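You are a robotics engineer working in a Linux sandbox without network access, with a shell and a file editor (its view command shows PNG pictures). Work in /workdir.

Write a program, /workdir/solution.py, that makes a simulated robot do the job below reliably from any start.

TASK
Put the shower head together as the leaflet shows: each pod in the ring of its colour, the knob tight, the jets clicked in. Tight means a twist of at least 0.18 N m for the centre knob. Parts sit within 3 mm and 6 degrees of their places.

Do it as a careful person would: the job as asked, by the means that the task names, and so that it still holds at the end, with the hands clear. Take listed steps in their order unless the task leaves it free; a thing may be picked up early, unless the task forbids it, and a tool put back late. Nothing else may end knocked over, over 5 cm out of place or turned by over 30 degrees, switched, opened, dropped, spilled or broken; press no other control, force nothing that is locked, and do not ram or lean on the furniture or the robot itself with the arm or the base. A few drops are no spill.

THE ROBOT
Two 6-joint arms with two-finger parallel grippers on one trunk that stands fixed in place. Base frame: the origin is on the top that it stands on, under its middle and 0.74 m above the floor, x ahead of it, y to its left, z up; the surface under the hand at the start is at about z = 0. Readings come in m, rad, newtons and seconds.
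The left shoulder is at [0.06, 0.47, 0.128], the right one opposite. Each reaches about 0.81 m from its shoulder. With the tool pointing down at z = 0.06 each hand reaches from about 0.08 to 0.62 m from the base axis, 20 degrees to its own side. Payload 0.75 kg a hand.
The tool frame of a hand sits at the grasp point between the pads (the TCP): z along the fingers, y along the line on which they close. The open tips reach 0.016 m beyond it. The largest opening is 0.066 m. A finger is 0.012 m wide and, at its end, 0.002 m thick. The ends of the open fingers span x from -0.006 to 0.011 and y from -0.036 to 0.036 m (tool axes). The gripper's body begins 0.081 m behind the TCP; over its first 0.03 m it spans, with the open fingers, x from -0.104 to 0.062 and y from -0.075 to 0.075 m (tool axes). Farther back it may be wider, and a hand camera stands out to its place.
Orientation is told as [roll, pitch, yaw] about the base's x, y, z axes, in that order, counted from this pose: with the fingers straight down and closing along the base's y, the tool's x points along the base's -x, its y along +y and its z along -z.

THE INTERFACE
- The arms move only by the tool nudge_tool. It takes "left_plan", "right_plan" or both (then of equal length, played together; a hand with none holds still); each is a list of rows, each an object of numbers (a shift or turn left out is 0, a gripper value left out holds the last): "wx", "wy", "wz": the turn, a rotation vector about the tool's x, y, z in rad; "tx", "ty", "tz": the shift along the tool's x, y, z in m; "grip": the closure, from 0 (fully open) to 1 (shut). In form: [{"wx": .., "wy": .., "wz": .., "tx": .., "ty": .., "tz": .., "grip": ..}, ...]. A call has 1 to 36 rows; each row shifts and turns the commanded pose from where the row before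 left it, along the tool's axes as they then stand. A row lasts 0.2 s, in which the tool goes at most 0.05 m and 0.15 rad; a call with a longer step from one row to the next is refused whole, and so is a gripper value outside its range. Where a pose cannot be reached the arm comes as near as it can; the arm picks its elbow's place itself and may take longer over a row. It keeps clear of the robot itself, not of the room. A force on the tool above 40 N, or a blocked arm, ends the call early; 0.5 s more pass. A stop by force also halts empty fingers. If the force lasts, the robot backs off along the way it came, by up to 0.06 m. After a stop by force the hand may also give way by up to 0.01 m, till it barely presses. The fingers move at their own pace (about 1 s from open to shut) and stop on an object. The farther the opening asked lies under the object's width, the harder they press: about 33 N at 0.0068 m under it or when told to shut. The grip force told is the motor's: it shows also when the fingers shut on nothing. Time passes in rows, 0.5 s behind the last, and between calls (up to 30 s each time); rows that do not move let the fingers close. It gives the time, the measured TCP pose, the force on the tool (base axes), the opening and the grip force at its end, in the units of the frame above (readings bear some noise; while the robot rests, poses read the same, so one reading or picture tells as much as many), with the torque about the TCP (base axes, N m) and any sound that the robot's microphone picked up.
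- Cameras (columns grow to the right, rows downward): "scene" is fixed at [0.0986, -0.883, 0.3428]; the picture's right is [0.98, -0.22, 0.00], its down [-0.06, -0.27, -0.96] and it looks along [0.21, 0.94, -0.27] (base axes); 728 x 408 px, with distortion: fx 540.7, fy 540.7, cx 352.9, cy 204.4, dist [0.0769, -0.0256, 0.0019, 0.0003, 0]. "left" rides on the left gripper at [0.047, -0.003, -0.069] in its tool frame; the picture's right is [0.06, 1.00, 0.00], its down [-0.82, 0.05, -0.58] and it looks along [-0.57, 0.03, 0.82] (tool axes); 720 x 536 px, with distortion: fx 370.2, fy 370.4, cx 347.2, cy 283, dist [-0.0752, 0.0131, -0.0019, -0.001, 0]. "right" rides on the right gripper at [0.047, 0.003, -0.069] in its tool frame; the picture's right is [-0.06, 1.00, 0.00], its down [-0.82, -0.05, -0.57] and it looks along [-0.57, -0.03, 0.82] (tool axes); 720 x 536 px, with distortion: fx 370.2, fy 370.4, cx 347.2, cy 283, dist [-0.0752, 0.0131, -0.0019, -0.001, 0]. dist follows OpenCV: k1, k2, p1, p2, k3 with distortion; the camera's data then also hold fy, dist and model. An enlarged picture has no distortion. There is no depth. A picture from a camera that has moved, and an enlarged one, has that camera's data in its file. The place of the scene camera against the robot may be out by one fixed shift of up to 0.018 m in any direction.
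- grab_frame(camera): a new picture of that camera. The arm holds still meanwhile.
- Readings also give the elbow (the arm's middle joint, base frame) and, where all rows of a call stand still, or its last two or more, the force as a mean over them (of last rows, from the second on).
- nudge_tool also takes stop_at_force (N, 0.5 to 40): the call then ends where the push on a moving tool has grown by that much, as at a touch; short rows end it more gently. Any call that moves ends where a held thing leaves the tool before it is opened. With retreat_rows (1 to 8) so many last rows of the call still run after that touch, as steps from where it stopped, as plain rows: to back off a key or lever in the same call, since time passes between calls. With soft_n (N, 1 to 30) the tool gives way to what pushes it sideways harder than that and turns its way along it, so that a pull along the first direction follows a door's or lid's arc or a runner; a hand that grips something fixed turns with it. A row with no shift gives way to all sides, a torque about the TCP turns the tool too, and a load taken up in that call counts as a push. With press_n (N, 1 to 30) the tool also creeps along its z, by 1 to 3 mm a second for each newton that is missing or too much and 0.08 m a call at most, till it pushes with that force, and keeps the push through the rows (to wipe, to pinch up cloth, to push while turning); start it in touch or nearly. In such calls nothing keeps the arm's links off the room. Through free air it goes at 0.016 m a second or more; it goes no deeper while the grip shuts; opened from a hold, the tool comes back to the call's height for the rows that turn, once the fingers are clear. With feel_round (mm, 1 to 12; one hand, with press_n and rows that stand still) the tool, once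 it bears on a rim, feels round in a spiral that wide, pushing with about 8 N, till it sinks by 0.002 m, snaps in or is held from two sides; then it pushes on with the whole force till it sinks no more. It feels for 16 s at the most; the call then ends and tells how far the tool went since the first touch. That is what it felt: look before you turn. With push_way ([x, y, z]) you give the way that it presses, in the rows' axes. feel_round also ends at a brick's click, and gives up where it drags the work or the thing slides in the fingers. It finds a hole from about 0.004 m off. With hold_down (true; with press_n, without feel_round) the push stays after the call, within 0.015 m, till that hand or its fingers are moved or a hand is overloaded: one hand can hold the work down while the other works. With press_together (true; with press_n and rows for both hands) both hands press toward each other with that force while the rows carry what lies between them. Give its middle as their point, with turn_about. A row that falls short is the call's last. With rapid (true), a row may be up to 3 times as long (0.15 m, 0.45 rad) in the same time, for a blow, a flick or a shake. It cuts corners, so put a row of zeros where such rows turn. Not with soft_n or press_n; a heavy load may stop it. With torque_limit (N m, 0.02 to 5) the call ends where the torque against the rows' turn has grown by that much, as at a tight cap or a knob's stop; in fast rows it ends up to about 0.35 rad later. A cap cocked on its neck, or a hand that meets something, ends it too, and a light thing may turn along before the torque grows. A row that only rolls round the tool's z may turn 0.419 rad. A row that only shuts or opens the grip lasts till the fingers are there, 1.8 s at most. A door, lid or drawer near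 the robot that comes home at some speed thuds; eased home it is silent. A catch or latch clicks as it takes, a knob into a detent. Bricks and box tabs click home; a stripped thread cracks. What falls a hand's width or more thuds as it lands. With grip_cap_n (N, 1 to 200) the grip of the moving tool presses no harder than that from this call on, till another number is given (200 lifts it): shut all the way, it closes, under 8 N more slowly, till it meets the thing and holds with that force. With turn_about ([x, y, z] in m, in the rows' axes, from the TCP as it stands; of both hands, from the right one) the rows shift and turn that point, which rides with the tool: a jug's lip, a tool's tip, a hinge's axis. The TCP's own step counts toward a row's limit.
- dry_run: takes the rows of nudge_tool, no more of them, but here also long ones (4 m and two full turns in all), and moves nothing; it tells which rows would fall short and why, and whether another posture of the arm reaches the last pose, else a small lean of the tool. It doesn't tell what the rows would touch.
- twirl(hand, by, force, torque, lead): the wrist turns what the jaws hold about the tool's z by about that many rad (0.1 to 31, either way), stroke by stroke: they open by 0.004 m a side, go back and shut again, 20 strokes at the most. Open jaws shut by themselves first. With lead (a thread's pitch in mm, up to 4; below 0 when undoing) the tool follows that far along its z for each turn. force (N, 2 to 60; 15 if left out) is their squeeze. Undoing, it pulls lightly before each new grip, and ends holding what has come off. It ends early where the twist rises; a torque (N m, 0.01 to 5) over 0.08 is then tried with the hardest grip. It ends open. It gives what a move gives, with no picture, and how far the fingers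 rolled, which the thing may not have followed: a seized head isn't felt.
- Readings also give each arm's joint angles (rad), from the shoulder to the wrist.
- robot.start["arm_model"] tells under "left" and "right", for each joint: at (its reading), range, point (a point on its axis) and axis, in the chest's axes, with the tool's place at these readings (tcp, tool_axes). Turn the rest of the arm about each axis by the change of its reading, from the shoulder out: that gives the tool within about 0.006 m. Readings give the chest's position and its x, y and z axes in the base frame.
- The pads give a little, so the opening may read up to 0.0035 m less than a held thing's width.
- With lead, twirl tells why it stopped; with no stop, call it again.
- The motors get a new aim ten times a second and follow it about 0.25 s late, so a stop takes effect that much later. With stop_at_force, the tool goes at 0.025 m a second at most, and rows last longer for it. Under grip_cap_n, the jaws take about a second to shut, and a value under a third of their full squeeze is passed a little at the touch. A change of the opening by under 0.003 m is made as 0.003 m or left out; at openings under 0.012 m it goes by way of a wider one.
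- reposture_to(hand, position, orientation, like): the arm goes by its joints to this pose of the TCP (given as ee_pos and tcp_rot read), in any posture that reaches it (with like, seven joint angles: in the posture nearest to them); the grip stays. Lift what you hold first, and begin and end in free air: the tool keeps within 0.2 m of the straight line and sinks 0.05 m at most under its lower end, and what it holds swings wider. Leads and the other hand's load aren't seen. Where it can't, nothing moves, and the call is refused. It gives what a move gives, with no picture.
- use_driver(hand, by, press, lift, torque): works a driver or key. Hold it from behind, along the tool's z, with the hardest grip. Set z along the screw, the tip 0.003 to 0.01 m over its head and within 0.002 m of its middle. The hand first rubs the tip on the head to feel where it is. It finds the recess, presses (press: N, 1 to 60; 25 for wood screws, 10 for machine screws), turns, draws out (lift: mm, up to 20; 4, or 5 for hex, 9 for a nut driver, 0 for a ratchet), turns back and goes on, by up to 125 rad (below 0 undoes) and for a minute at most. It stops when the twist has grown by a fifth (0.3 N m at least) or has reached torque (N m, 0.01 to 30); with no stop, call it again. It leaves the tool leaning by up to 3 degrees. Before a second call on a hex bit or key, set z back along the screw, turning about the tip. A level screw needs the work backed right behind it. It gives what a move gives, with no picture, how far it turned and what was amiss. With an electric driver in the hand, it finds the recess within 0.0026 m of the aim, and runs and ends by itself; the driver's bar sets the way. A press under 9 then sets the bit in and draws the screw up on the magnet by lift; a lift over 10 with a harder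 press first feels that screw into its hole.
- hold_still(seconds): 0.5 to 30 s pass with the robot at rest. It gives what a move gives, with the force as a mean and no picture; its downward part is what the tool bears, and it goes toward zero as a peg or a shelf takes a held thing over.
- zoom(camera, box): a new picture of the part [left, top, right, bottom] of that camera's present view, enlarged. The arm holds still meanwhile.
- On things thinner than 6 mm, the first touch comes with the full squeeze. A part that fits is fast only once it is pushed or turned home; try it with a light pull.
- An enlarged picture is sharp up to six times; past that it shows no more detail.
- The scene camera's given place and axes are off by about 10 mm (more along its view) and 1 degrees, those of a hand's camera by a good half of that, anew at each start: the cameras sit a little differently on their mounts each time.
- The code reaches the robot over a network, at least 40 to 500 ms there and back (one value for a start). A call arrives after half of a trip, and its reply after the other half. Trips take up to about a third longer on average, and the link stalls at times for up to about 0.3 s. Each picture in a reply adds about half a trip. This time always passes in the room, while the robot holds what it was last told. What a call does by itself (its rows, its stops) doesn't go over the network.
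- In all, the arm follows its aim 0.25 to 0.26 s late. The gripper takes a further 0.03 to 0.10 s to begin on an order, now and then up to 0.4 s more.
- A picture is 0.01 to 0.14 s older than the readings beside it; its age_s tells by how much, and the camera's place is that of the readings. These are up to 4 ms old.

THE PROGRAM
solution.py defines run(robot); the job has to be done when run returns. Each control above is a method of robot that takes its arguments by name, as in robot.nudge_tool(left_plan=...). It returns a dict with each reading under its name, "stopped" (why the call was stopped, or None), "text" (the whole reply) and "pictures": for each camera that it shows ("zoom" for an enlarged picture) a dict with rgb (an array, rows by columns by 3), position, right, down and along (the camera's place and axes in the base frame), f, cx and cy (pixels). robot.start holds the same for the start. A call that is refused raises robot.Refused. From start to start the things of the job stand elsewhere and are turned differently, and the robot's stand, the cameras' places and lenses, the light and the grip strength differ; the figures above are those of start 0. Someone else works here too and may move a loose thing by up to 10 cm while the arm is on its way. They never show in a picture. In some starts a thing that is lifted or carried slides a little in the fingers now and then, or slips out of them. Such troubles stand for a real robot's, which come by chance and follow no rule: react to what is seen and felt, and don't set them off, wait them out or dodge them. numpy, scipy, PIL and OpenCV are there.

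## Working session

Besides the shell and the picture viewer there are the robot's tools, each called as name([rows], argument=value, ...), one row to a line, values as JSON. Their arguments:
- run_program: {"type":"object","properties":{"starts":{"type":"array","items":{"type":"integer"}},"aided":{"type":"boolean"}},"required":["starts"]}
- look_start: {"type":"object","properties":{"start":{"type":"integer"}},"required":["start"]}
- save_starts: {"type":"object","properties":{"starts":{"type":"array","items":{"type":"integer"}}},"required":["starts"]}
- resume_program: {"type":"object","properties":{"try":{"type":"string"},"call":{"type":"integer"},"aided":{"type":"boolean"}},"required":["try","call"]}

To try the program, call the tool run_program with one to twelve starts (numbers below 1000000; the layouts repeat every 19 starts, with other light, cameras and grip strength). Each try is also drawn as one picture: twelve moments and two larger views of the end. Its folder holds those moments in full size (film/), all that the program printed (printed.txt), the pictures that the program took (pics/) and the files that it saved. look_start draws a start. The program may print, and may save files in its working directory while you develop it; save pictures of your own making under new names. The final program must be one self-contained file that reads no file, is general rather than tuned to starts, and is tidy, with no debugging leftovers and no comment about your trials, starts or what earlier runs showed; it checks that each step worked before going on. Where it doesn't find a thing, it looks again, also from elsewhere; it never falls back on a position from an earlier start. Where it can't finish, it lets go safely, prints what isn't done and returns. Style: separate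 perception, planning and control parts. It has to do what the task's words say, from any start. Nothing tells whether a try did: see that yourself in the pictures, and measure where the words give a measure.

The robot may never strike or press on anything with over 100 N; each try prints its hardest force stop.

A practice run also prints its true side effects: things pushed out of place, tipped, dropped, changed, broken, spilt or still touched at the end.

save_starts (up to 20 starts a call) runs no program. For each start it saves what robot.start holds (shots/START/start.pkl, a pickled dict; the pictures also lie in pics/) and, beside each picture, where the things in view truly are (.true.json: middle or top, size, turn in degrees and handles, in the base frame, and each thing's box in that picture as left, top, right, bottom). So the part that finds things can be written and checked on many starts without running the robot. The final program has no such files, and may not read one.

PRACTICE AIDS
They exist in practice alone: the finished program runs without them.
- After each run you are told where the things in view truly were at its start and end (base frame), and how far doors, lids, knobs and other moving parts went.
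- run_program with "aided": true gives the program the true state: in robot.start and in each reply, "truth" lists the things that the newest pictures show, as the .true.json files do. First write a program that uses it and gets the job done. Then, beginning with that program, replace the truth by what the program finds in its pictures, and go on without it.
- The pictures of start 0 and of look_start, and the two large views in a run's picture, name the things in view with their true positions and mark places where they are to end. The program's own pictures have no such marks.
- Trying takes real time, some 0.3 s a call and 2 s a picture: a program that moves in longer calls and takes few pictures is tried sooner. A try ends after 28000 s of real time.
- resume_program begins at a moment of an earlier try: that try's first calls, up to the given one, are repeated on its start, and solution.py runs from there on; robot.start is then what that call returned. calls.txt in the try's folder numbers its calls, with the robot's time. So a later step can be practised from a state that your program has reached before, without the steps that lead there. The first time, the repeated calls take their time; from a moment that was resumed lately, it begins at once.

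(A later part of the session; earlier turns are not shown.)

resume_program(try="015_start4", call=627, aided=true)

```text
start 4: the program ran to its end; ended at 3254 s after 371 calls; force stops 3, the hardest at 53 N; side effects: none; picture: runs/016_start4/film.png
truly, at the start (base frame, m): clay bead pod middle [0.193, 0.195, 0.008], turned 27.0 degrees; mineral bead pod middle [0.192, 0.119, 0.008], turned 72.0 degrees; carbon bead pod middle [0.246, 0.259, 0.02], turned 95.0 degrees; flow limiter middle [0.313, 0.106, 0.02], turned 176.0 degrees; channel plate middle [0.342, 0.25, 0.02], turned -33.0 degrees; massage rotor middle [0.374, 0.067, 0.018], turned -113.0 degrees; spray plate middle [0.365, -0.228, 0.019], turned -156.0 degrees; jet nozzle middle [0.483, 0.032, 0.02], turned 93.0 degrees; jet nozzle middle [0.241, -0.16, 0.02], turned -123.0 degrees; jet nozzle middle [0.233, -0.227, 0.02], turned 0.0 degrees; jet nozzle middle [0.307, -0.319, 0.02], turned 107.0 degrees; centre knob middle [0.479, -0.333, 0.021], turned -62.0 degrees; shower head body middle [0.354, -0.07, 0.044], turned -90.0 degrees; shower head parts board middle [0.36, -0.07, 0.015], turned -90.0 degrees; shower head leaflet middle [0.631, -0.079, 0.133], turned -89.0 degrees; small yellow t-shirt middle [0.295, 0.417, 0.03], its own corners (two of the hem, then the upper outer ends) [[0.241, 0.401, 0.001], [0.254, 0.463, 0.001], [0.277, 0.512, 0.001], [0.34, 0.399, 0.001]], the middle of its top edge [0.283, 0.468, 0.033], 21% lying open
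truly, at the end (base frame, m): flow limiter middle [0.388, -0.069, 0.026], turned -81.0 degrees; channel plate middle [0.417, -0.069, 0.042], turned -89.0 degrees; massage rotor middle [0.417, -0.069, 0.044], turned -113.0 degrees; spray plate middle [0.418, -0.069, 0.058], turned -89.0 degrees; jet nozzle middle [0.442, -0.093, 0.06], turned 49.0 degrees; jet nozzle middle [0.394, -0.094, 0.059], turned 2.0 degrees; jet nozzle middle [0.394, -0.046, 0.059], turned -168.0 degrees; centre knob middle [0.418, -0.069, 0.077], turned -154.0 degrees; shower head body middle [0.356, -0.069, 0.044], turned -90.0 degrees; shower head parts board middle [0.361, -0.069, 0.015], turned -90.0 degrees; small yellow t-shirt middle [0.295, 0.417, 0.03], its own corners (two of the hem, then the upper outer ends) [[0.241, 0.401, 0.001], [0.254, 0.463, 0.001], [0.277, 0.512, 0.001], [0.34, 0.399, 0.001]], the middle of its top edge [0.283, 0.468, 0.033], 21% lying open; shower head leaflet middle [0.631, -0.079, 0.133], turned -89.0 degrees
.31 -57.29]
[339 p68]    lower [0.32 0.76 6.61] [0.4, 1.0, 1.2] []
[340 p68]    lower [1.13 1.62 1.1 ] [1.5, 0.8, 2.3] []
[340 p68]    lower [1.13 1.62 1.1 ] [1.5, 0.8, 2.3] []
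[341 p68]    lower [ 1.36  1.92 -0.32] [-2.0, -2.2, 10.2] []
[341 p68]    lower [ 1.36  1.92 -0.32] [-2.0, -2.2, 10.2] []
[341 p68]    lower [ 1.36  1.92 -0.32] [-2.0, -2.2, 10.2] []
[341 p68]    lower [ 1.36  1.92 -0.32] [-2.0, -2.2, 10.2] []
[348 p70]    bowl 0.71 [ 0.49  0.69 -0.45] 1.36 heading 0.71
[348 p70] seat check jet score 0.63 col 0.64 [442.55 -92.51  57.53] tilt 1.0 | truth off [ 0.55 -0.51 -2.47] tilt 0
[348 p70]    off seat [0.62 0.74 0.85] 0.78
[350 p70]     line_up [ 2.35  2.13 -1.  ] yaw 0.43 elbow 0.83
[351 p70]     line_up [ 0.51  0.83 -0.98] yaw 0.34 elbow 0.85
[352 p70]     line_up [ 1.25  0.88 -0.09] yaw 0.55 elbow 0.84
[353 p70]     line_up [0.86 0.92 0.31] yaw 0.32 elbow 0.84
[354 p70]     line_up [ 1.24  1.09 -0.18] yaw 0.45 elbow 0.84
[355 p70]     line_up [ 0.58  1.35 -0.78] yaw 0.61 elbow 0.84
[356 p70]     line_up [ 1.06  0.59 -0.79] yaw 0.33 elbow 0.84
[357 p70]    EXP on [1.21 0.35 1.7 ] roll 0.886/0.893 [-1.0, 0.4, 3.1] [-0.06, 0.11, 0.02] gap 0.0 []
[358 p70]    EXP press 2 [2.38 2.85 1.24] roll 0.874/0.886 [-5.6, -5.3, 7.3] [0.0, -0.02, 0.01] gap 0.0 []
[359 p70]    EXP press 5 [2.55 3.73 0.48] roll 0.862/0.874 [-5.3, -6.5, 13.5] [-0.12, 0.15, 0.02] gap 0.0 []
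[360 p70]    EXP press 8 [2.94 4.02 0.43] roll 0.852/0.862 [-8.4, -9.5, 18.1] [-0.06, 0.11, 0.02] gap 0.0 []
[361 p70]    EXP press 11 [3.12 4.31 0.68] roll 0.840/0.851 [-8.2, -9.7, 20.5] [-0.1, 0.2, 0.02] gap 0.0 []
[362 p70]    EXP press 14 [3.61 4.39 0.61] roll 0.830/0.839 [-10.5, -10.8, 22.3] [-0.07, 0.17, 0.0] gap 0.0 []
[363 p70]    EXP press 17 [4.   4.07 0.07] roll 0.819/0.830 [-9.7, -9.2, 25.7] [0.01, 0.17, 0.04] gap 0.0 []
[364 p70]    EXP press 20 [4.19 3.96 0.03] roll 0.809/0.819 [-6.6, -7.6, 27.1] [-0.11, 0.27, 0.03] gap 0.0 []
[365 p70]    EXP press 23 [ 4.49  4.05 -0.11] roll 0.801/0.809 [-5.2, -5.9, 29.7] [-0.09, 0.23, 0.02] gap 0.0 []
[366 p70]    EXP press 26 [ 4.59  3.95 -0.04] roll 0.793/0.800 [-6.4, -6.8, 34.1] [-0.08, 0.21, -0.01] gap 0.0 []
[367 p70]    EXP relaxed [7.86 7.49 2.2 ] roll 0.779/0.793 [-4.1, -2.6, -0.4] [0.03, -0.08, -0.04] gap 0.0 []
[372 p72]    bowl 0.80 [-0.06 -0.48  0.25] -0.04 heading 0.67
[372 p72] seat check jet score 0.70 col 0.63 [442.02 -93.78  58.09] tilt 1.3 | truth off [ 0.02 -0.78 -1.91] tilt 0
[372 p72]    off seat [ 0.11 -0.    1.16] 1.08
```

```bash
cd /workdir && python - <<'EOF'
import re
t=open('runs/016_start4/printed.txt').read().split('\n')
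prev=None
for l in t[:150]:
    l=re.sub(r' +',' ',l)[:330]
    if l!=prev and 'line_up' not in l: print(l)
    prev=l
EOF
```

```text
[1 p0] ===== centre knob t=2108 clock=2019.0
[4 p1] SETBACK the right arm stopped: stopped in row 2 (right hand): the force on the tool passed its limit at 53 N (the readings are from after the stop); the commanded pose is now the measured one
[9 p3] inspect right centre knob score 0.75 col 0.86 [ 479.15 -333.08 18.59] tilt 0.8 | truth off [ 0.15 -0.08 -2.41] tilt 0
[9 p3] errand right SEAT merit -4.6 open 43 psi 0 slant 1 t=2123
[11 p4] hover 0.60 [ 0. -0.4 0. ]
[15 p4] at grasp [ 0.33 -0.5 0.69]
[16 p4] gap 28.9 29.0 29.0 [ 1.05 -0.76 -0.01]
[19 p5] in hand 0.76 [-1.01 0. 12. ] -> [-0.39 0.14 11.94] axis [ 0.17 -0. -57.3 ] -> [ -1.01 -0.03 -57.29]
[27 p6] in hand 0.82 [-0.39 0.14 11.94] -> [-0.42 0.14 11.93] axis [ -1.01 -0.03 -57.29] -> [ -0.84 -0. -57.29]
[27 p6] lower [-0.38 0.26 15.26] [-0.5, 0.6, 0.7] []
[28 p6] lower [0.36 0.37 8.37] [0.8, 0.6, 1.2] []
[29 p6] lower [0.4 0.4 5.99] [-0.8, -0.9, 12.3] []
[30 p6] lower [0.52 0.46 5.98] [1.2, 0.3, 13.1] []
[30 p6] EXP start [0. 0. 0.] roll -0.392/-0.391 [1.2, 0.3, 13.1] [-0.01, 0.05, 0.0] gap 28.9 []
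[32 p6] EXP stroke [-0.1 0.3 -0.71] roll 2.593/2.601 [0.1, 1.1, 6.4] [-0.12, 0.0, 0.01] gap 28.5 []
[35 p6] EXP back [1.9 0.92 2.18] roll -2.607/-2.607 [1.2, 1.9, 1.1] [-0.04, 0.04, -0.02] gap 35.5 []
[38 p6] EXP stroke [1.71 0.92 0.59] roll 2.593/2.600 [-1.2, -1.4, 10.3] [-0.04, 0.12, 0.03] gap 28.5 []
[41 p6] EXP back [3.21 1.13 3.39] roll -2.609/-2.607 [-0.6, -1.4, -0.7] [-0.03, -0.04, 0.02] gap 35.5 []
[44 p6] EXP stroke [1.81 1.42 1.88] roll 2.591/2.600 [-0.4, 3.4, 1.3] [-0.07, -0.03, 0.05] gap 28.5 []
[47 p6] EXP back [2.82 1.33 5.17] roll -2.616/-2.609 [-3.5, -2.7, -0.5] [0.01, -0.08, -0.02] gap 36.3 []
[50 p6] EXP stroke [2.21 2.22 3.75] roll 2.587/2.600 [-2.2, -0.3, 3.5] [-0.06, -0.13, 0.06] gap 28.5 []
[53 p6] EXP back [4.32 2.75 7.43] roll -2.614/-2.613 [2.9, 2.9, 0.9] [0.0, 0.02, 0.01] gap 36.3 []
[55 p6] SETBACK the right arm stopped: stopped in row 6 (right hand): the held thing left the tool; the commanded pose is now the measured one
[63 p8] inspect right centre knob score 0.77 col 0.72 [416.47 -69.97 75. ] tilt 0.8 | truth off [-0.53 0.03 -2. ] tilt 0
[67 p10] bowl 0.82 [ 1.52 0.91 -0.06] -0.19 heading -0.17
[67 p10] seat check centre knob score 0.60 col 0.72 [416.56 -70.04 75.09] tilt 1.0 | truth off [-0.44 -0.04 -1.91] tilt 0
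[67 p10] off seat [ 0.11 -0.57 3.05] 0.93
[67 p10] ===== jet t=2400 clock=2233.6
[71 p12] inspect right jet score 0.90 col 0.94 [ 240.92 -160.2 18.69] tilt 0.6 | truth off [-0.08 -0.2 -1.31] tilt 0
[71 p12] errand right SEAT merit -1.8 open 27 psi 0 slant 1 t=2410
[73 p13] hover 0.67 [ 0.2 -0.2 0. ]
[76 p13] at grasp [0.23 1.7 0.91]
[77 p13] gap 11.3 13.0 28.8 [0.43 1.83 0.01]
[80 p14] in hand 0.82 [ 4.75 0. 15.51] -> [ 4.4 0.12 15.35] axis [ -0.11 -0. -57.3 ] -> [ -0.02 0.15 -57.3 ]
[82 p15] in hand 0.80 [ 4.4 0.12 15.35] -> [ 4.48 0.13 15.27] axis [ -0.02 0.15 -57.3 ] -> [ -0.2 0.04 -57.3 ]
[82 p15] lower [ 0.32 -0.02 9. ] [2.5, 2.8, -0.4] []
[83 p15] lower [0.32 0.68 1.49] [5.2, 3.8, 1.5] []
[84 p15] lower [ 0.26 0.19 -0.99] [-3.2, -1.6, 6.5] []
[91 p17] bowl 0.82 [ 0.57 0.04 -0.02] 0.18 heading 0.01
[91 p17] seat check jet score 0.73 col 0.43 [440.23 -42.42 55.58] tilt 0.9 | truth off [-0.77 2.58 -4.42] tilt 0
[91 p17] off seat [-0.78 3.04 -1.34] 0.72
[95 p17] EXP on [0.16 1.32 1.29] roll -0.112/-0.111 [5.7, 6.2, 1.2] [-0.05, 0.04, -0.03] gap 0.0 []
[96 p17] EXP press 2 [0.06 1.32 1.19] roll -0.112/-0.112 [-2.6, -2.0, 5.2] [0.04, -0.06, 0.03] gap 0.0 []
[97 p17] EXP press 5 [0.06 1.32 0.99] roll -0.112/-0.112 [3.0, 2.4, 13.4] [-0.13, 0.08, -0.04] gap 0.0 []
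[98 p17] EXP press 8 [0.06 1.51 0.89] roll -0.112/-0.112 [1.3, 4.0, 17.5] [-0.18, 0.09, 0.01] gap 0.0 []
[99 p17] EXP press 11 [-0.14 1.51 0.8 ] roll -0.113/-0.112 [2.0, 2.0, 19.9] [-0.1, 0.05, 0.02] gap 0.0 []
[100 p17] EXP press 14 [-0.33 1. -0.19] roll -0.112/-0.113 [-2.9, -2.2, 18.5] [0.05, -0.03, -0.01] gap 0.0 ['heard: snap']
[101 p17] EXP press 17 [-0.33 1. -0.19] roll -0.112/-0.112 [2.5, 2.9, 25.8] [-0.11, 0.11, -0.02] gap 0.0 []
[102 p17] EXP press 20 [-0.23 1. -0.29] roll -0.112/-0.112 [3.6, 4.1, 35.1] [-0.24, 0.17, 0.01] gap 0.0 []
[103 p17] EXP STOP [-1.24 1.7 0.11] roll -0.112/-0.112 [-2.4, -2.4, 1.1] [0.07, -0.01, -0.02] gap 0.4 ['stopped in row 5 (right hand): the force on the tool passed its limit at 40 N (the readings are from after the stop); the commanded pose is now the measured one']
[104 p17] EXP relaxed [-0.63 2.22 2.52] roll -0.112/-0.112 [-2.0, -0.6, -1.9] [0.02, -0.06, 0.01] gap 0.0 []
[110 p19] bowl 0.84 [ 0.23 -0.48 0.06] -0.80 heading -0.79
[110 p19] seat check jet score 0.64 col 0.44 [441.56 -45.93 56.86] tilt 0.6 | truth off [-0.44 0.07 -2.14] tilt 0
[110 p19] off seat [ 0.13 0.33 -0.12] 0.76
[110 p19] ===== jet t=2602 clock=2355.6
[114 p21] inspect right jet score 0.89 col 0.91 [ 307.23 -319.15 18.75] tilt 0.5 | truth off [ 0.23 -0.15 -1.25] tilt 0
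[114 p21] errand right SEAT merit -0.4 open 27 psi 0 slant 0 t=2612
[116 p22] hover 0.69 [0. 0. 0.]
[121 p22] at grasp [-0.04 0.76 1.13]
[122 p22] gap 11.7 13.0 29.0 [-0.14 0.66 0.83]
[125 p23] in hand 0.88 [ 3.13 0. 16.33] -> [ 2.86 0.07 16.27] axis [ 0.06 0. -57.3 ] -> [ -0.06 1.3 -57.28]
[128 p24] in hand 0.87 [ 2.86 0.07 16.27] -> [ 2.94 0.08 16.23] axis [ -0.06 1.3 -57.28] -> [ -0.4 1.11 -57.28]
[128 p24] lower [-0.14 0.52 8.22] [0.3, 0.6, 1.1] []
[129 p24] lower [0.37 0.91 0.93] [1.9, 4.1, 11.7] []
[130 p24] lower [0.37 1.01 0.83] [1.7, 2.2, 16.1] []
[137 p26] bowl 0.78 [-0.43 0.46 -0.09] -0.64 heading -1.43
[137 p26] seat check jet score 0.73 col 0.39 [393.38 -44.16 58.18] tilt 0.3 | truth off [ 0.38 -0.16 -1.82] tilt 0
[137 p26] off seat [0.13 0.81 1.07] 0.41
[142 p26] EXP on [0.7 0.11 1.41] roll -0.948/-0.948 [2.0, 2.3, 8.1] [-0.11, 0.07, 0.02] gap 0.0 []
[143 p26] EXP press 2 [0.49 0. 1.29] roll -0.949/-0.948 [-2.5, -2.3, 6.8] [0.07, -0.03, -0.02] gap 0.0 []
[144 p26] EXP press 5 [0.49 0.11 1.2 ] roll -0.948/-0.949 [-1.1, -1.7, 12.3] [0.02, -0.06, 0.03] gap 0.0 []
[145 p26] EXP press 8 [0.59 0.11 1.11] roll -0.948/-0.948 [3.2, 1.3, 17.5] [-0.14, 0.03, -0.05] gap 0.0 []
[146 p26] EXP press 11 [0.3 0.11 1.12] roll -0.946/-0.948 [-1.5, -2.0, 17.0] [0.01, -0.09, 0.02] gap 0.0 []
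[147 p26] EXP press 14 [ 0.2 -0.08 -0.25] roll -0.943/-0.946 [1.0, 0.0, 21.7] [-0.02, -0.05, -0.04] gap 0.0 ['heard: snap']
[148 p26] EXP press 17 [ 0. -0.08 -0.24] roll -0.942/-0.943 [-1.6, -3.6, 22.0] [0.01, -0.08, 0.03] gap 0.0 []
[149 p26] EXP press 20 [ 0. -0.08 -0.24] roll -0.942/-0.942 [1.0, 0.7, 25.7] [-0.12, 0.0, 0.02] gap 0.0 []
[150 p26] EXP press 23 [-0.1 -0.08 -0.34] roll -0.942/-0.942 [0.3, -1.7, 35.7] [-0.05, -0.15, 0.03] gap 0.0 []
[151 p26] EXP STOP [ 0.5 -0.28 0.06] roll -0.939/-0.939 [0.6, 1.2, 2.2] [-0.08, 0.03, 0.0] gap 0.4 ['stopped in row 3 (right hand): the force on the tool passed its limit at 41 N (the readings are from after the stop); the commanded pose is now the measured one']
[152 p26] EXP relaxed [1.69 1.04 2.16] roll -0.939/-0.939 [3.7, 4.9, 0.2] [-0.05, 0.08, 0.01] gap 0.0 []
[158 p28] bowl 0.28 [-0.29 0.54 -0.19] 0.72 heading -0.72
[158 p28] seat check jet score 0.70 col 0.23 [392.56 -43.12 54.64] tilt 1.0 | truth off [ 0.56 2.88 -4.36] tilt 0
[158 p28] off seat [-0.72 1.93 -2.47] 1.03
[158 p28] SETBACK it is not seen in its seat
[165 p30] inspect right jet score 0.86 col 0.62 [391.89 -46.34 57.59] tilt 0.2 | truth off [-0.11 -0.34 -1.41] tilt 0
[169 p32] bowl 0.29 [-0.35 0.36 0.18] 0.79 heading -0.65
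[169 p32] seat check jet score 0.70 col 0.24 [392.4 -44.18 55.69] tilt 0.7 | truth off [ 0.4 1.82 -3.31] tilt 0
[169 p32] off seat [-0.87 0.82 -1.42] 0.63
[169 p32] ===== jet t=2828 clock=2531.1
[173 p34] inspect right jet score 0.89 col 0.93 [ 233.07 -227.23 18.79] tilt 0.3 | truth off [ 0.07 -0.23 -1.21] tilt 0
[173 p34] errand right SEAT merit -0.2 open 27 psi 0 slant 0 t=2838
[175 p35] hover 0.69 [0. 0. 0.]
[178 p35] at grasp [0.11 0.7 0.67]
[179 p35] gap 11.7 13.0 28.7 [0.61 1.26 0.36]
[182 p36] in hand 0.83 [ 4.39 0. 15.87] -> [ 3.9 0.14 15.45] axis [ 0.01 -0. -57.3 ] -> [ 0.05 -0.19 -57.3 ]
[186 p37] in hand 0.84 [ 3.9 0.14 15.45] -> [ 4.03 0.13 15.26] axis [ 0.05 -0.19 -57.3 ] -> [ -0.2 -0.02 -57.3 ]
[186 p37] lower [0.35 0.04 8.47] [1.1, 1.1, 1.2] []
[187 p37] lower [1.1 0.7 3.57] [0.1, -0.1, 11.9] []
[188 p37] lower [0.92 0.22 0.77] [0.1, -0.4, 14.1] []
[189 p37] lower [0.92 0.22 0.77] [-0.5, 0.8, 13.0] []
[196 p39] bowl 0.80 [ 0.5 0.09 -0.09] 0.64 heading -0.80
[196 p39] seat check jet score 0.74 col 0.86 [393.19 -92.99 58.25] tilt 0.6 | truth off [ 0.19 0.01 -1.75] tilt 0
[196 p39] off seat [0.46 0.18 1.25] 0.80
[201 p39] EXP on [-0.46 -0.22 1.62] roll -0.178/-0.176 [0.1, -0.9, 7.2] [-0.15, 0.11, -0.01] gap 0.0 []
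[202 p39] EXP press 2 [-0.57 -0.32 1.42] roll -0.178/-0.178 [-1.9, -1.1, 11.7] [-0.04, 0.07, -0.03] gap 0.0 []
[203 p39] EXP press 5 [-0.57 -0.32 1.32] roll -0.178/-0.178 [-0.5, -0.9, 12.1] [-0.15, 0.09, 0.01] gap 0.0 []
```

```bash
cd /workdir && ls && wc -l src/*.py exp/*.py && cat build.py
```

```text
build.py
exp
mkexp.py
pics
runs
shots
solution.py
src
start0
v
   154 src/a_geometry.py
   152 src/b_shapes.py
   365 src/c_sight.py
    62 src/d_calib.py
   196 src/e_search.py
   128 src/f_scene.py
   280 src/g_plan.py
   187 src/h_arm.py
   420 src/i_job.py
    90 exp/base.py
    29 exp/cal.py
    52 exp/dbg.py
    53 exp/dev.py
    12 exp/ds.py
    19 exp/e1.py
    32 exp/e2.py
    39 exp/e3.py
    78 exp/e4.py
    27 exp/e5.py
    29 exp/e6.py
    21 exp/e7.py
    45 exp/e8.py
    59 exp/e9.py
    31 exp/experiment.py
    17 exp/hand_set.py
    33 exp/k1.py
    31 exp/kin.py
    35 exp/m1.py
    16 exp/mont.py
    54 exp/plate.py
    52 exp/rz.py
    15 exp/t1.py
    20 exp/t10.py
    14 exp/t11.py
     5 exp/t12.py
    37 exp/t13.py
    15 exp/t14.py
    17 exp/t15.py
    22 exp/t16.py
    15 exp/t17.py
    11 exp/t18.py
     7 exp/t19.py
    15 exp/t2.py
    18 exp/t20.py
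    13 exp/t3.py
    28 exp/t4.py
    17 exp/t5.py
    34 exp/t6.py
    18 exp/t7.py
    19 exp/t8.py
     9 exp/t9.py
  3147 total
"""build.py [final] [resume=state.pkl]"""
import glob,sys,re
src=''.join(open(f).read().rstrip('\n')+'\n' for f in sorted(glob.glob('/workdir/src/[a-z]_*.py')))
if 'final' in sys.argv:
    src=''.join(l for l in src.splitlines(True) if not l.rstrip().endswith('#DBG'))
else:
    res=[a[7:] for a in sys.argv if a.startswith('resume=')]
    src=src.replace("    bench = Bench(robot)\n","    bench = make_bench(robot)\n")
    src+=open('/workdir/exp/dbg.py').read()+open('/workdir/exp/experiment.py').read()
    src+='RESUME = %r\n'%(open(res[0],'rb').read() if res else None)
compile(src,'solution.py','exec')
open('/workdir/solution.py','w').write(src)
print(src.count('\n'),'lines')
```

```bash
cd /workdir && cat src/h_arm.py
```

```text
# =============================================================================
# Control
# =============================================================================

class Arm:
    """One arm with its gripper and camera.  Poses and joints are the true ones, as the calibration has them.

    The joints are springs with friction: each trails its aim whichever way it goes, and sags under the
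    arm's weight, so the aim is set ahead by as much.  `intent` is the pose that the arm was last sent to,
    and `held` the part in its fingers, in the tool frame.
    """

    FRICTION = np.array([3.5, 19, 5, 1.5, 4.5, 5.5]) * 1e-3
    STIFFNESS = np.array([90, 180, 250, 40, 100, 15])
    WEIGHT_AT_WRIST = 8.0
    SWAY = np.array([10, 0, 0, -14, 0, 14]) * 1e-3
    RUN_UP = 15 * MM
    STILL = {"tx": 0.0}

    def __init__(self, robot, side):
        self.robot, self.side, self.reply = robot, side, robot.start
        self.linkage = Linkage(robot.start["arm_model"][side], np.array(robot.start["chest position"]))
        picture = robot.start["pictures"][side]
        self.size, self.focal, self.centre = np.array(picture["rgb"].shape[1::-1]), picture["f"], (picture["cx"], picture["cy"])
        self.calibration = Calibration(self.linkage, inverse(self.read_pose()) @ given_camera(picture))
        self.held = None
        self.forget_aim()

    def reading(self, name):
        return self.reply[f"{self.side}_{name}"]

    def read_pose(self):
        return pose(self.reading("ee_pos"), Rotation.from_euler("xyz", self.reading("tcp_rot")).as_matrix() @ FINGERS_DOWN)

    @property
    def joints(self):
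        return self.linkage.joints(self.read_pose()) + self.calibration.offsets

    @property
    def tool(self):
        return self.linkage.forward(self.joints)

    @property
    def gap(self):
        return self.reading("finger_gap")

    def give(self, joints, point, force):
        """How far the joints yield to a weight at a point of the tool."""
        return force * self.linkage.levers(joints, point) / self.STIFFNESS

    def aim_for(self, joints):
        sag = self.give(joints, -UP * self.linkage.hand, self.WEIGHT_AT_WRIST)
        return joints - sag - self.calibration.offsets

    def forget_aim(self):
        """A call that is stopped sets the aim to where the arm then is, which the readings tell only roughly."""
        self.aim, self.aim_known, self.intent = self.linkage.joints(self.read_pose()), False, self.tool

    def fix_aim(self):
        """In free air, set the aim outright, so that it is known."""
        if not self.aim_known:
            self.aim = self.aim_for(self.joints)
            aim = self.linkage.forward(self.aim)
            angles = Rotation.from_matrix(aim[:3, :3] @ FINGERS_DOWN).as_euler("xyz")
            self.reply = self.robot.reposture_to(hand=self.side, position=aim[:3, 3].tolist(), orientation=angles.tolist(),
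                                                 like=list(self.reading("joint angles")))
            self.aim_known = not self.reply["stopped"]

    def play(self, rows, **options):
        for first in range(0, len(rows), 36):
            self.reply = self.robot.nudge_tool(**{f"{self.side}_plan": rows[first:first + 36]}, **options)
            if self.reply["stopped"]:
                self.forget_aim()
                raise Setback(f"the {self.side} arm stopped: {self.reply['stopped']}")
            if "out of reach" in self.reply["text"]:
                log("CLAMPED", self.reply["text"][:400])  #DBG
                self.aim_known = False

    def rows_to(self, aim, stride):
        """Rows that take the aim there, joint by joint."""
        for count in range(1, 100):
            poses = [self.linkage.forward(joints) for joints in np.linspace(self.aim, aim, count + 1)]
            steps = [inverse(before) @ after for before, after in zip(poses, poses[1:])]
            steps = np.array([np.r_[step[:3, 3], turn_vector(step[:3, :3])] for step in steps])
            if np.linalg.norm(steps[:, :3], axis=1).max() < stride and np.linalg.norm(steps[:, 3:], axis=1).max() < 0.14:
                break
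        self.aim = aim
        return [dict(zip(("tx", "ty", "tz", "wx", "wy", "wz"), step.tolist())) for step in steps]

    def rows_through(self, start, corners, stride):
        """Rows that take the arm from these joint angles through those."""
        rows, ahead = [], None
        for corner in corners:
            lead = np.sign(corner - start) * (np.abs(corner - start) > 3e-4) * self.FRICTION
            if ahead is None or (lead != ahead).any():
                rows += self.rows_to(self.aim_for(start) + lead, 0.04)
            rows += self.rows_to(self.aim_for(corner) + lead, stride)
            start, ahead = corner, lead
        self.intent = self.linkage.forward(start)
        return rows

    def follow(self, corners, rest=3, gap=None):
        rows = self.rows_through(self.joints, corners, 0.04)
        if gap is not None:
            rows[0]["grip"] = self.closure(gap)
        self.play(rows + [self.STILL] * rest)

    def glide(self, goal, rest=3):
        """Go to a pose nearby along a straight line."""
        start, *corners = self.linkage.line(self.tool, goal)
        self.play(self.rows_through(start, corners, 8 * MM) + [self.STILL] * rest)

    def sink(self, depth):
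        """Go on straight down, slowly."""
        start, *corners = self.linkage.line(self.intent, shifted(self.intent, -UP * depth))
        self.play(self.rows_through(start, corners, 3 * MM) + [self.STILL] * 6)

    def come_down(self, goal):
        """Come straight down to a pose.  Before that, a dying sway frees the joints that then stand still."""
        start, *corners = self.linkage.line(shifted(goal, UP * self.RUN_UP), goal)
        rows = self.rows_through(self.joints, self.linkage.line(self.tool, shifted(goal, UP * self.RUN_UP))[1:], 8 * MM)
        for swing in range(8, -1, -1):
            rows += self.rows_to(self.aim_for(start) + self.SWAY * swing / 8 * (-1) ** swing, 0.04) + [self.STILL]
        self.play(rows + self.rows_through(start, corners, 3 * MM) + [self.STILL] * 7)

    def line_up(self, goal, point, tolerance):
        """Come down to a pose in free air, over again till a point of the tool stops close enough to its place."""
        allowance = np.zeros(3)
        for gain in (0.7, 0.5, 0.4, 0.3, 0.3, 0.3, 0.3):
            self.come_down(shifted(goal, allowance))
            log("    line_up", self.miss(goal, point) / MM, "yaw %.2f" % (turn_vector(self.tool[:3, :3] @ goal[:3, :3].T)[2] / DEG), "elbow %.2f" % self.joints[2])  #DBG
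            if np.hypot(*self.miss(goal, point)[:2]) < tolerance:
                return
            allowance -= gain * np.clip(self.miss(goal, point), -4 * MM, 4 * MM)
            tolerance *= 1.1

    def miss(self, goal, point):
        """The way from the place that a point of the tool has in `goal` to where it is."""
        return carry(self.tool, point) - carry(goal, point)

    def pushing_aim(self, joints, point, force):
        lead = self.give(joints, point, force)
        return self.aim_for(joints) + lead + np.clip(self.linkage.levers(joints, point) / 0.1, -1, 1) * self.FRICTION

    def push(self, point, force):
        """Bear straight down through a point of the tool, with about this force, till the next move."""
        self.play(self.rows_to(self.pushing_aim(self.joints, point, force), 5 * MM) + [self.STILL] * 5)

    def rock(self, point, force, radius, twist):
        """Bear down, and go once round a small circle about the intended place, twisting to and fro."""
        centre = shifted(self.intent, UP * self.miss(self.intent, point)[2])
        pivot, rows = carry(centre, point), []
        for shift in [*circle(radius, 10), (radius, 0), (0, 0)]:
            tool = pose(pivot + (*shift, 0), turn(UP * twist * shift[1] / radius)) @ pose(-pivot) @ centre
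            rows += self.rows_to(self.pushing_aim(self.linkage.joints(tool), point, force), 0.04) + [self.STILL]
        self.play(rows + [self.STILL] * 3)

    def roll(self, angle, step=0.4, rest=2, **options):
        """Turn the hand about its own axis."""
        count = int(abs(angle) / step) + 1
        self.aim = self.aim + np.eye(6)[5] * angle
        self.play([{"wz": float(angle / count)}] * count + [self.STILL] * rest, **options)

    def relax(self):
        """Aim where the arm is, so that it pushes nowhere."""
        self.follow([self.joints], rest=1)

    @staticmethod
    def closure(gap):
        return float(np.clip(1 - gap / WIDE_OPEN, 0, 1))

    def set_gap(self, gap):
        self.play([{"grip": self.closure(gap)}, self.STILL, self.STILL])

    def look(self, point=None, radius=0.0):
        """A picture of what lies within `radius` of a point, or else of all that the camera sees."""
        middle = half = self.size / 2
        if point is not None:
            local = carry(inverse(self.tool @ self.calibration.mount), point)
            scale = self.focal / max(local[2], 0.02)
            half = half * np.clip(radius * scale / half[1], 1 / 6, 1)
            middle = np.clip(local[:2] * scale + self.centre, half, self.size - half)
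        reply = self.robot.zoom(camera=self.side, box=np.r_[middle - half, middle + half].astype(int).tolist())
        saw(reply, self)  #DBG
        return View(reply["pictures"]["zoom"], self.calibration, self.gap)
```

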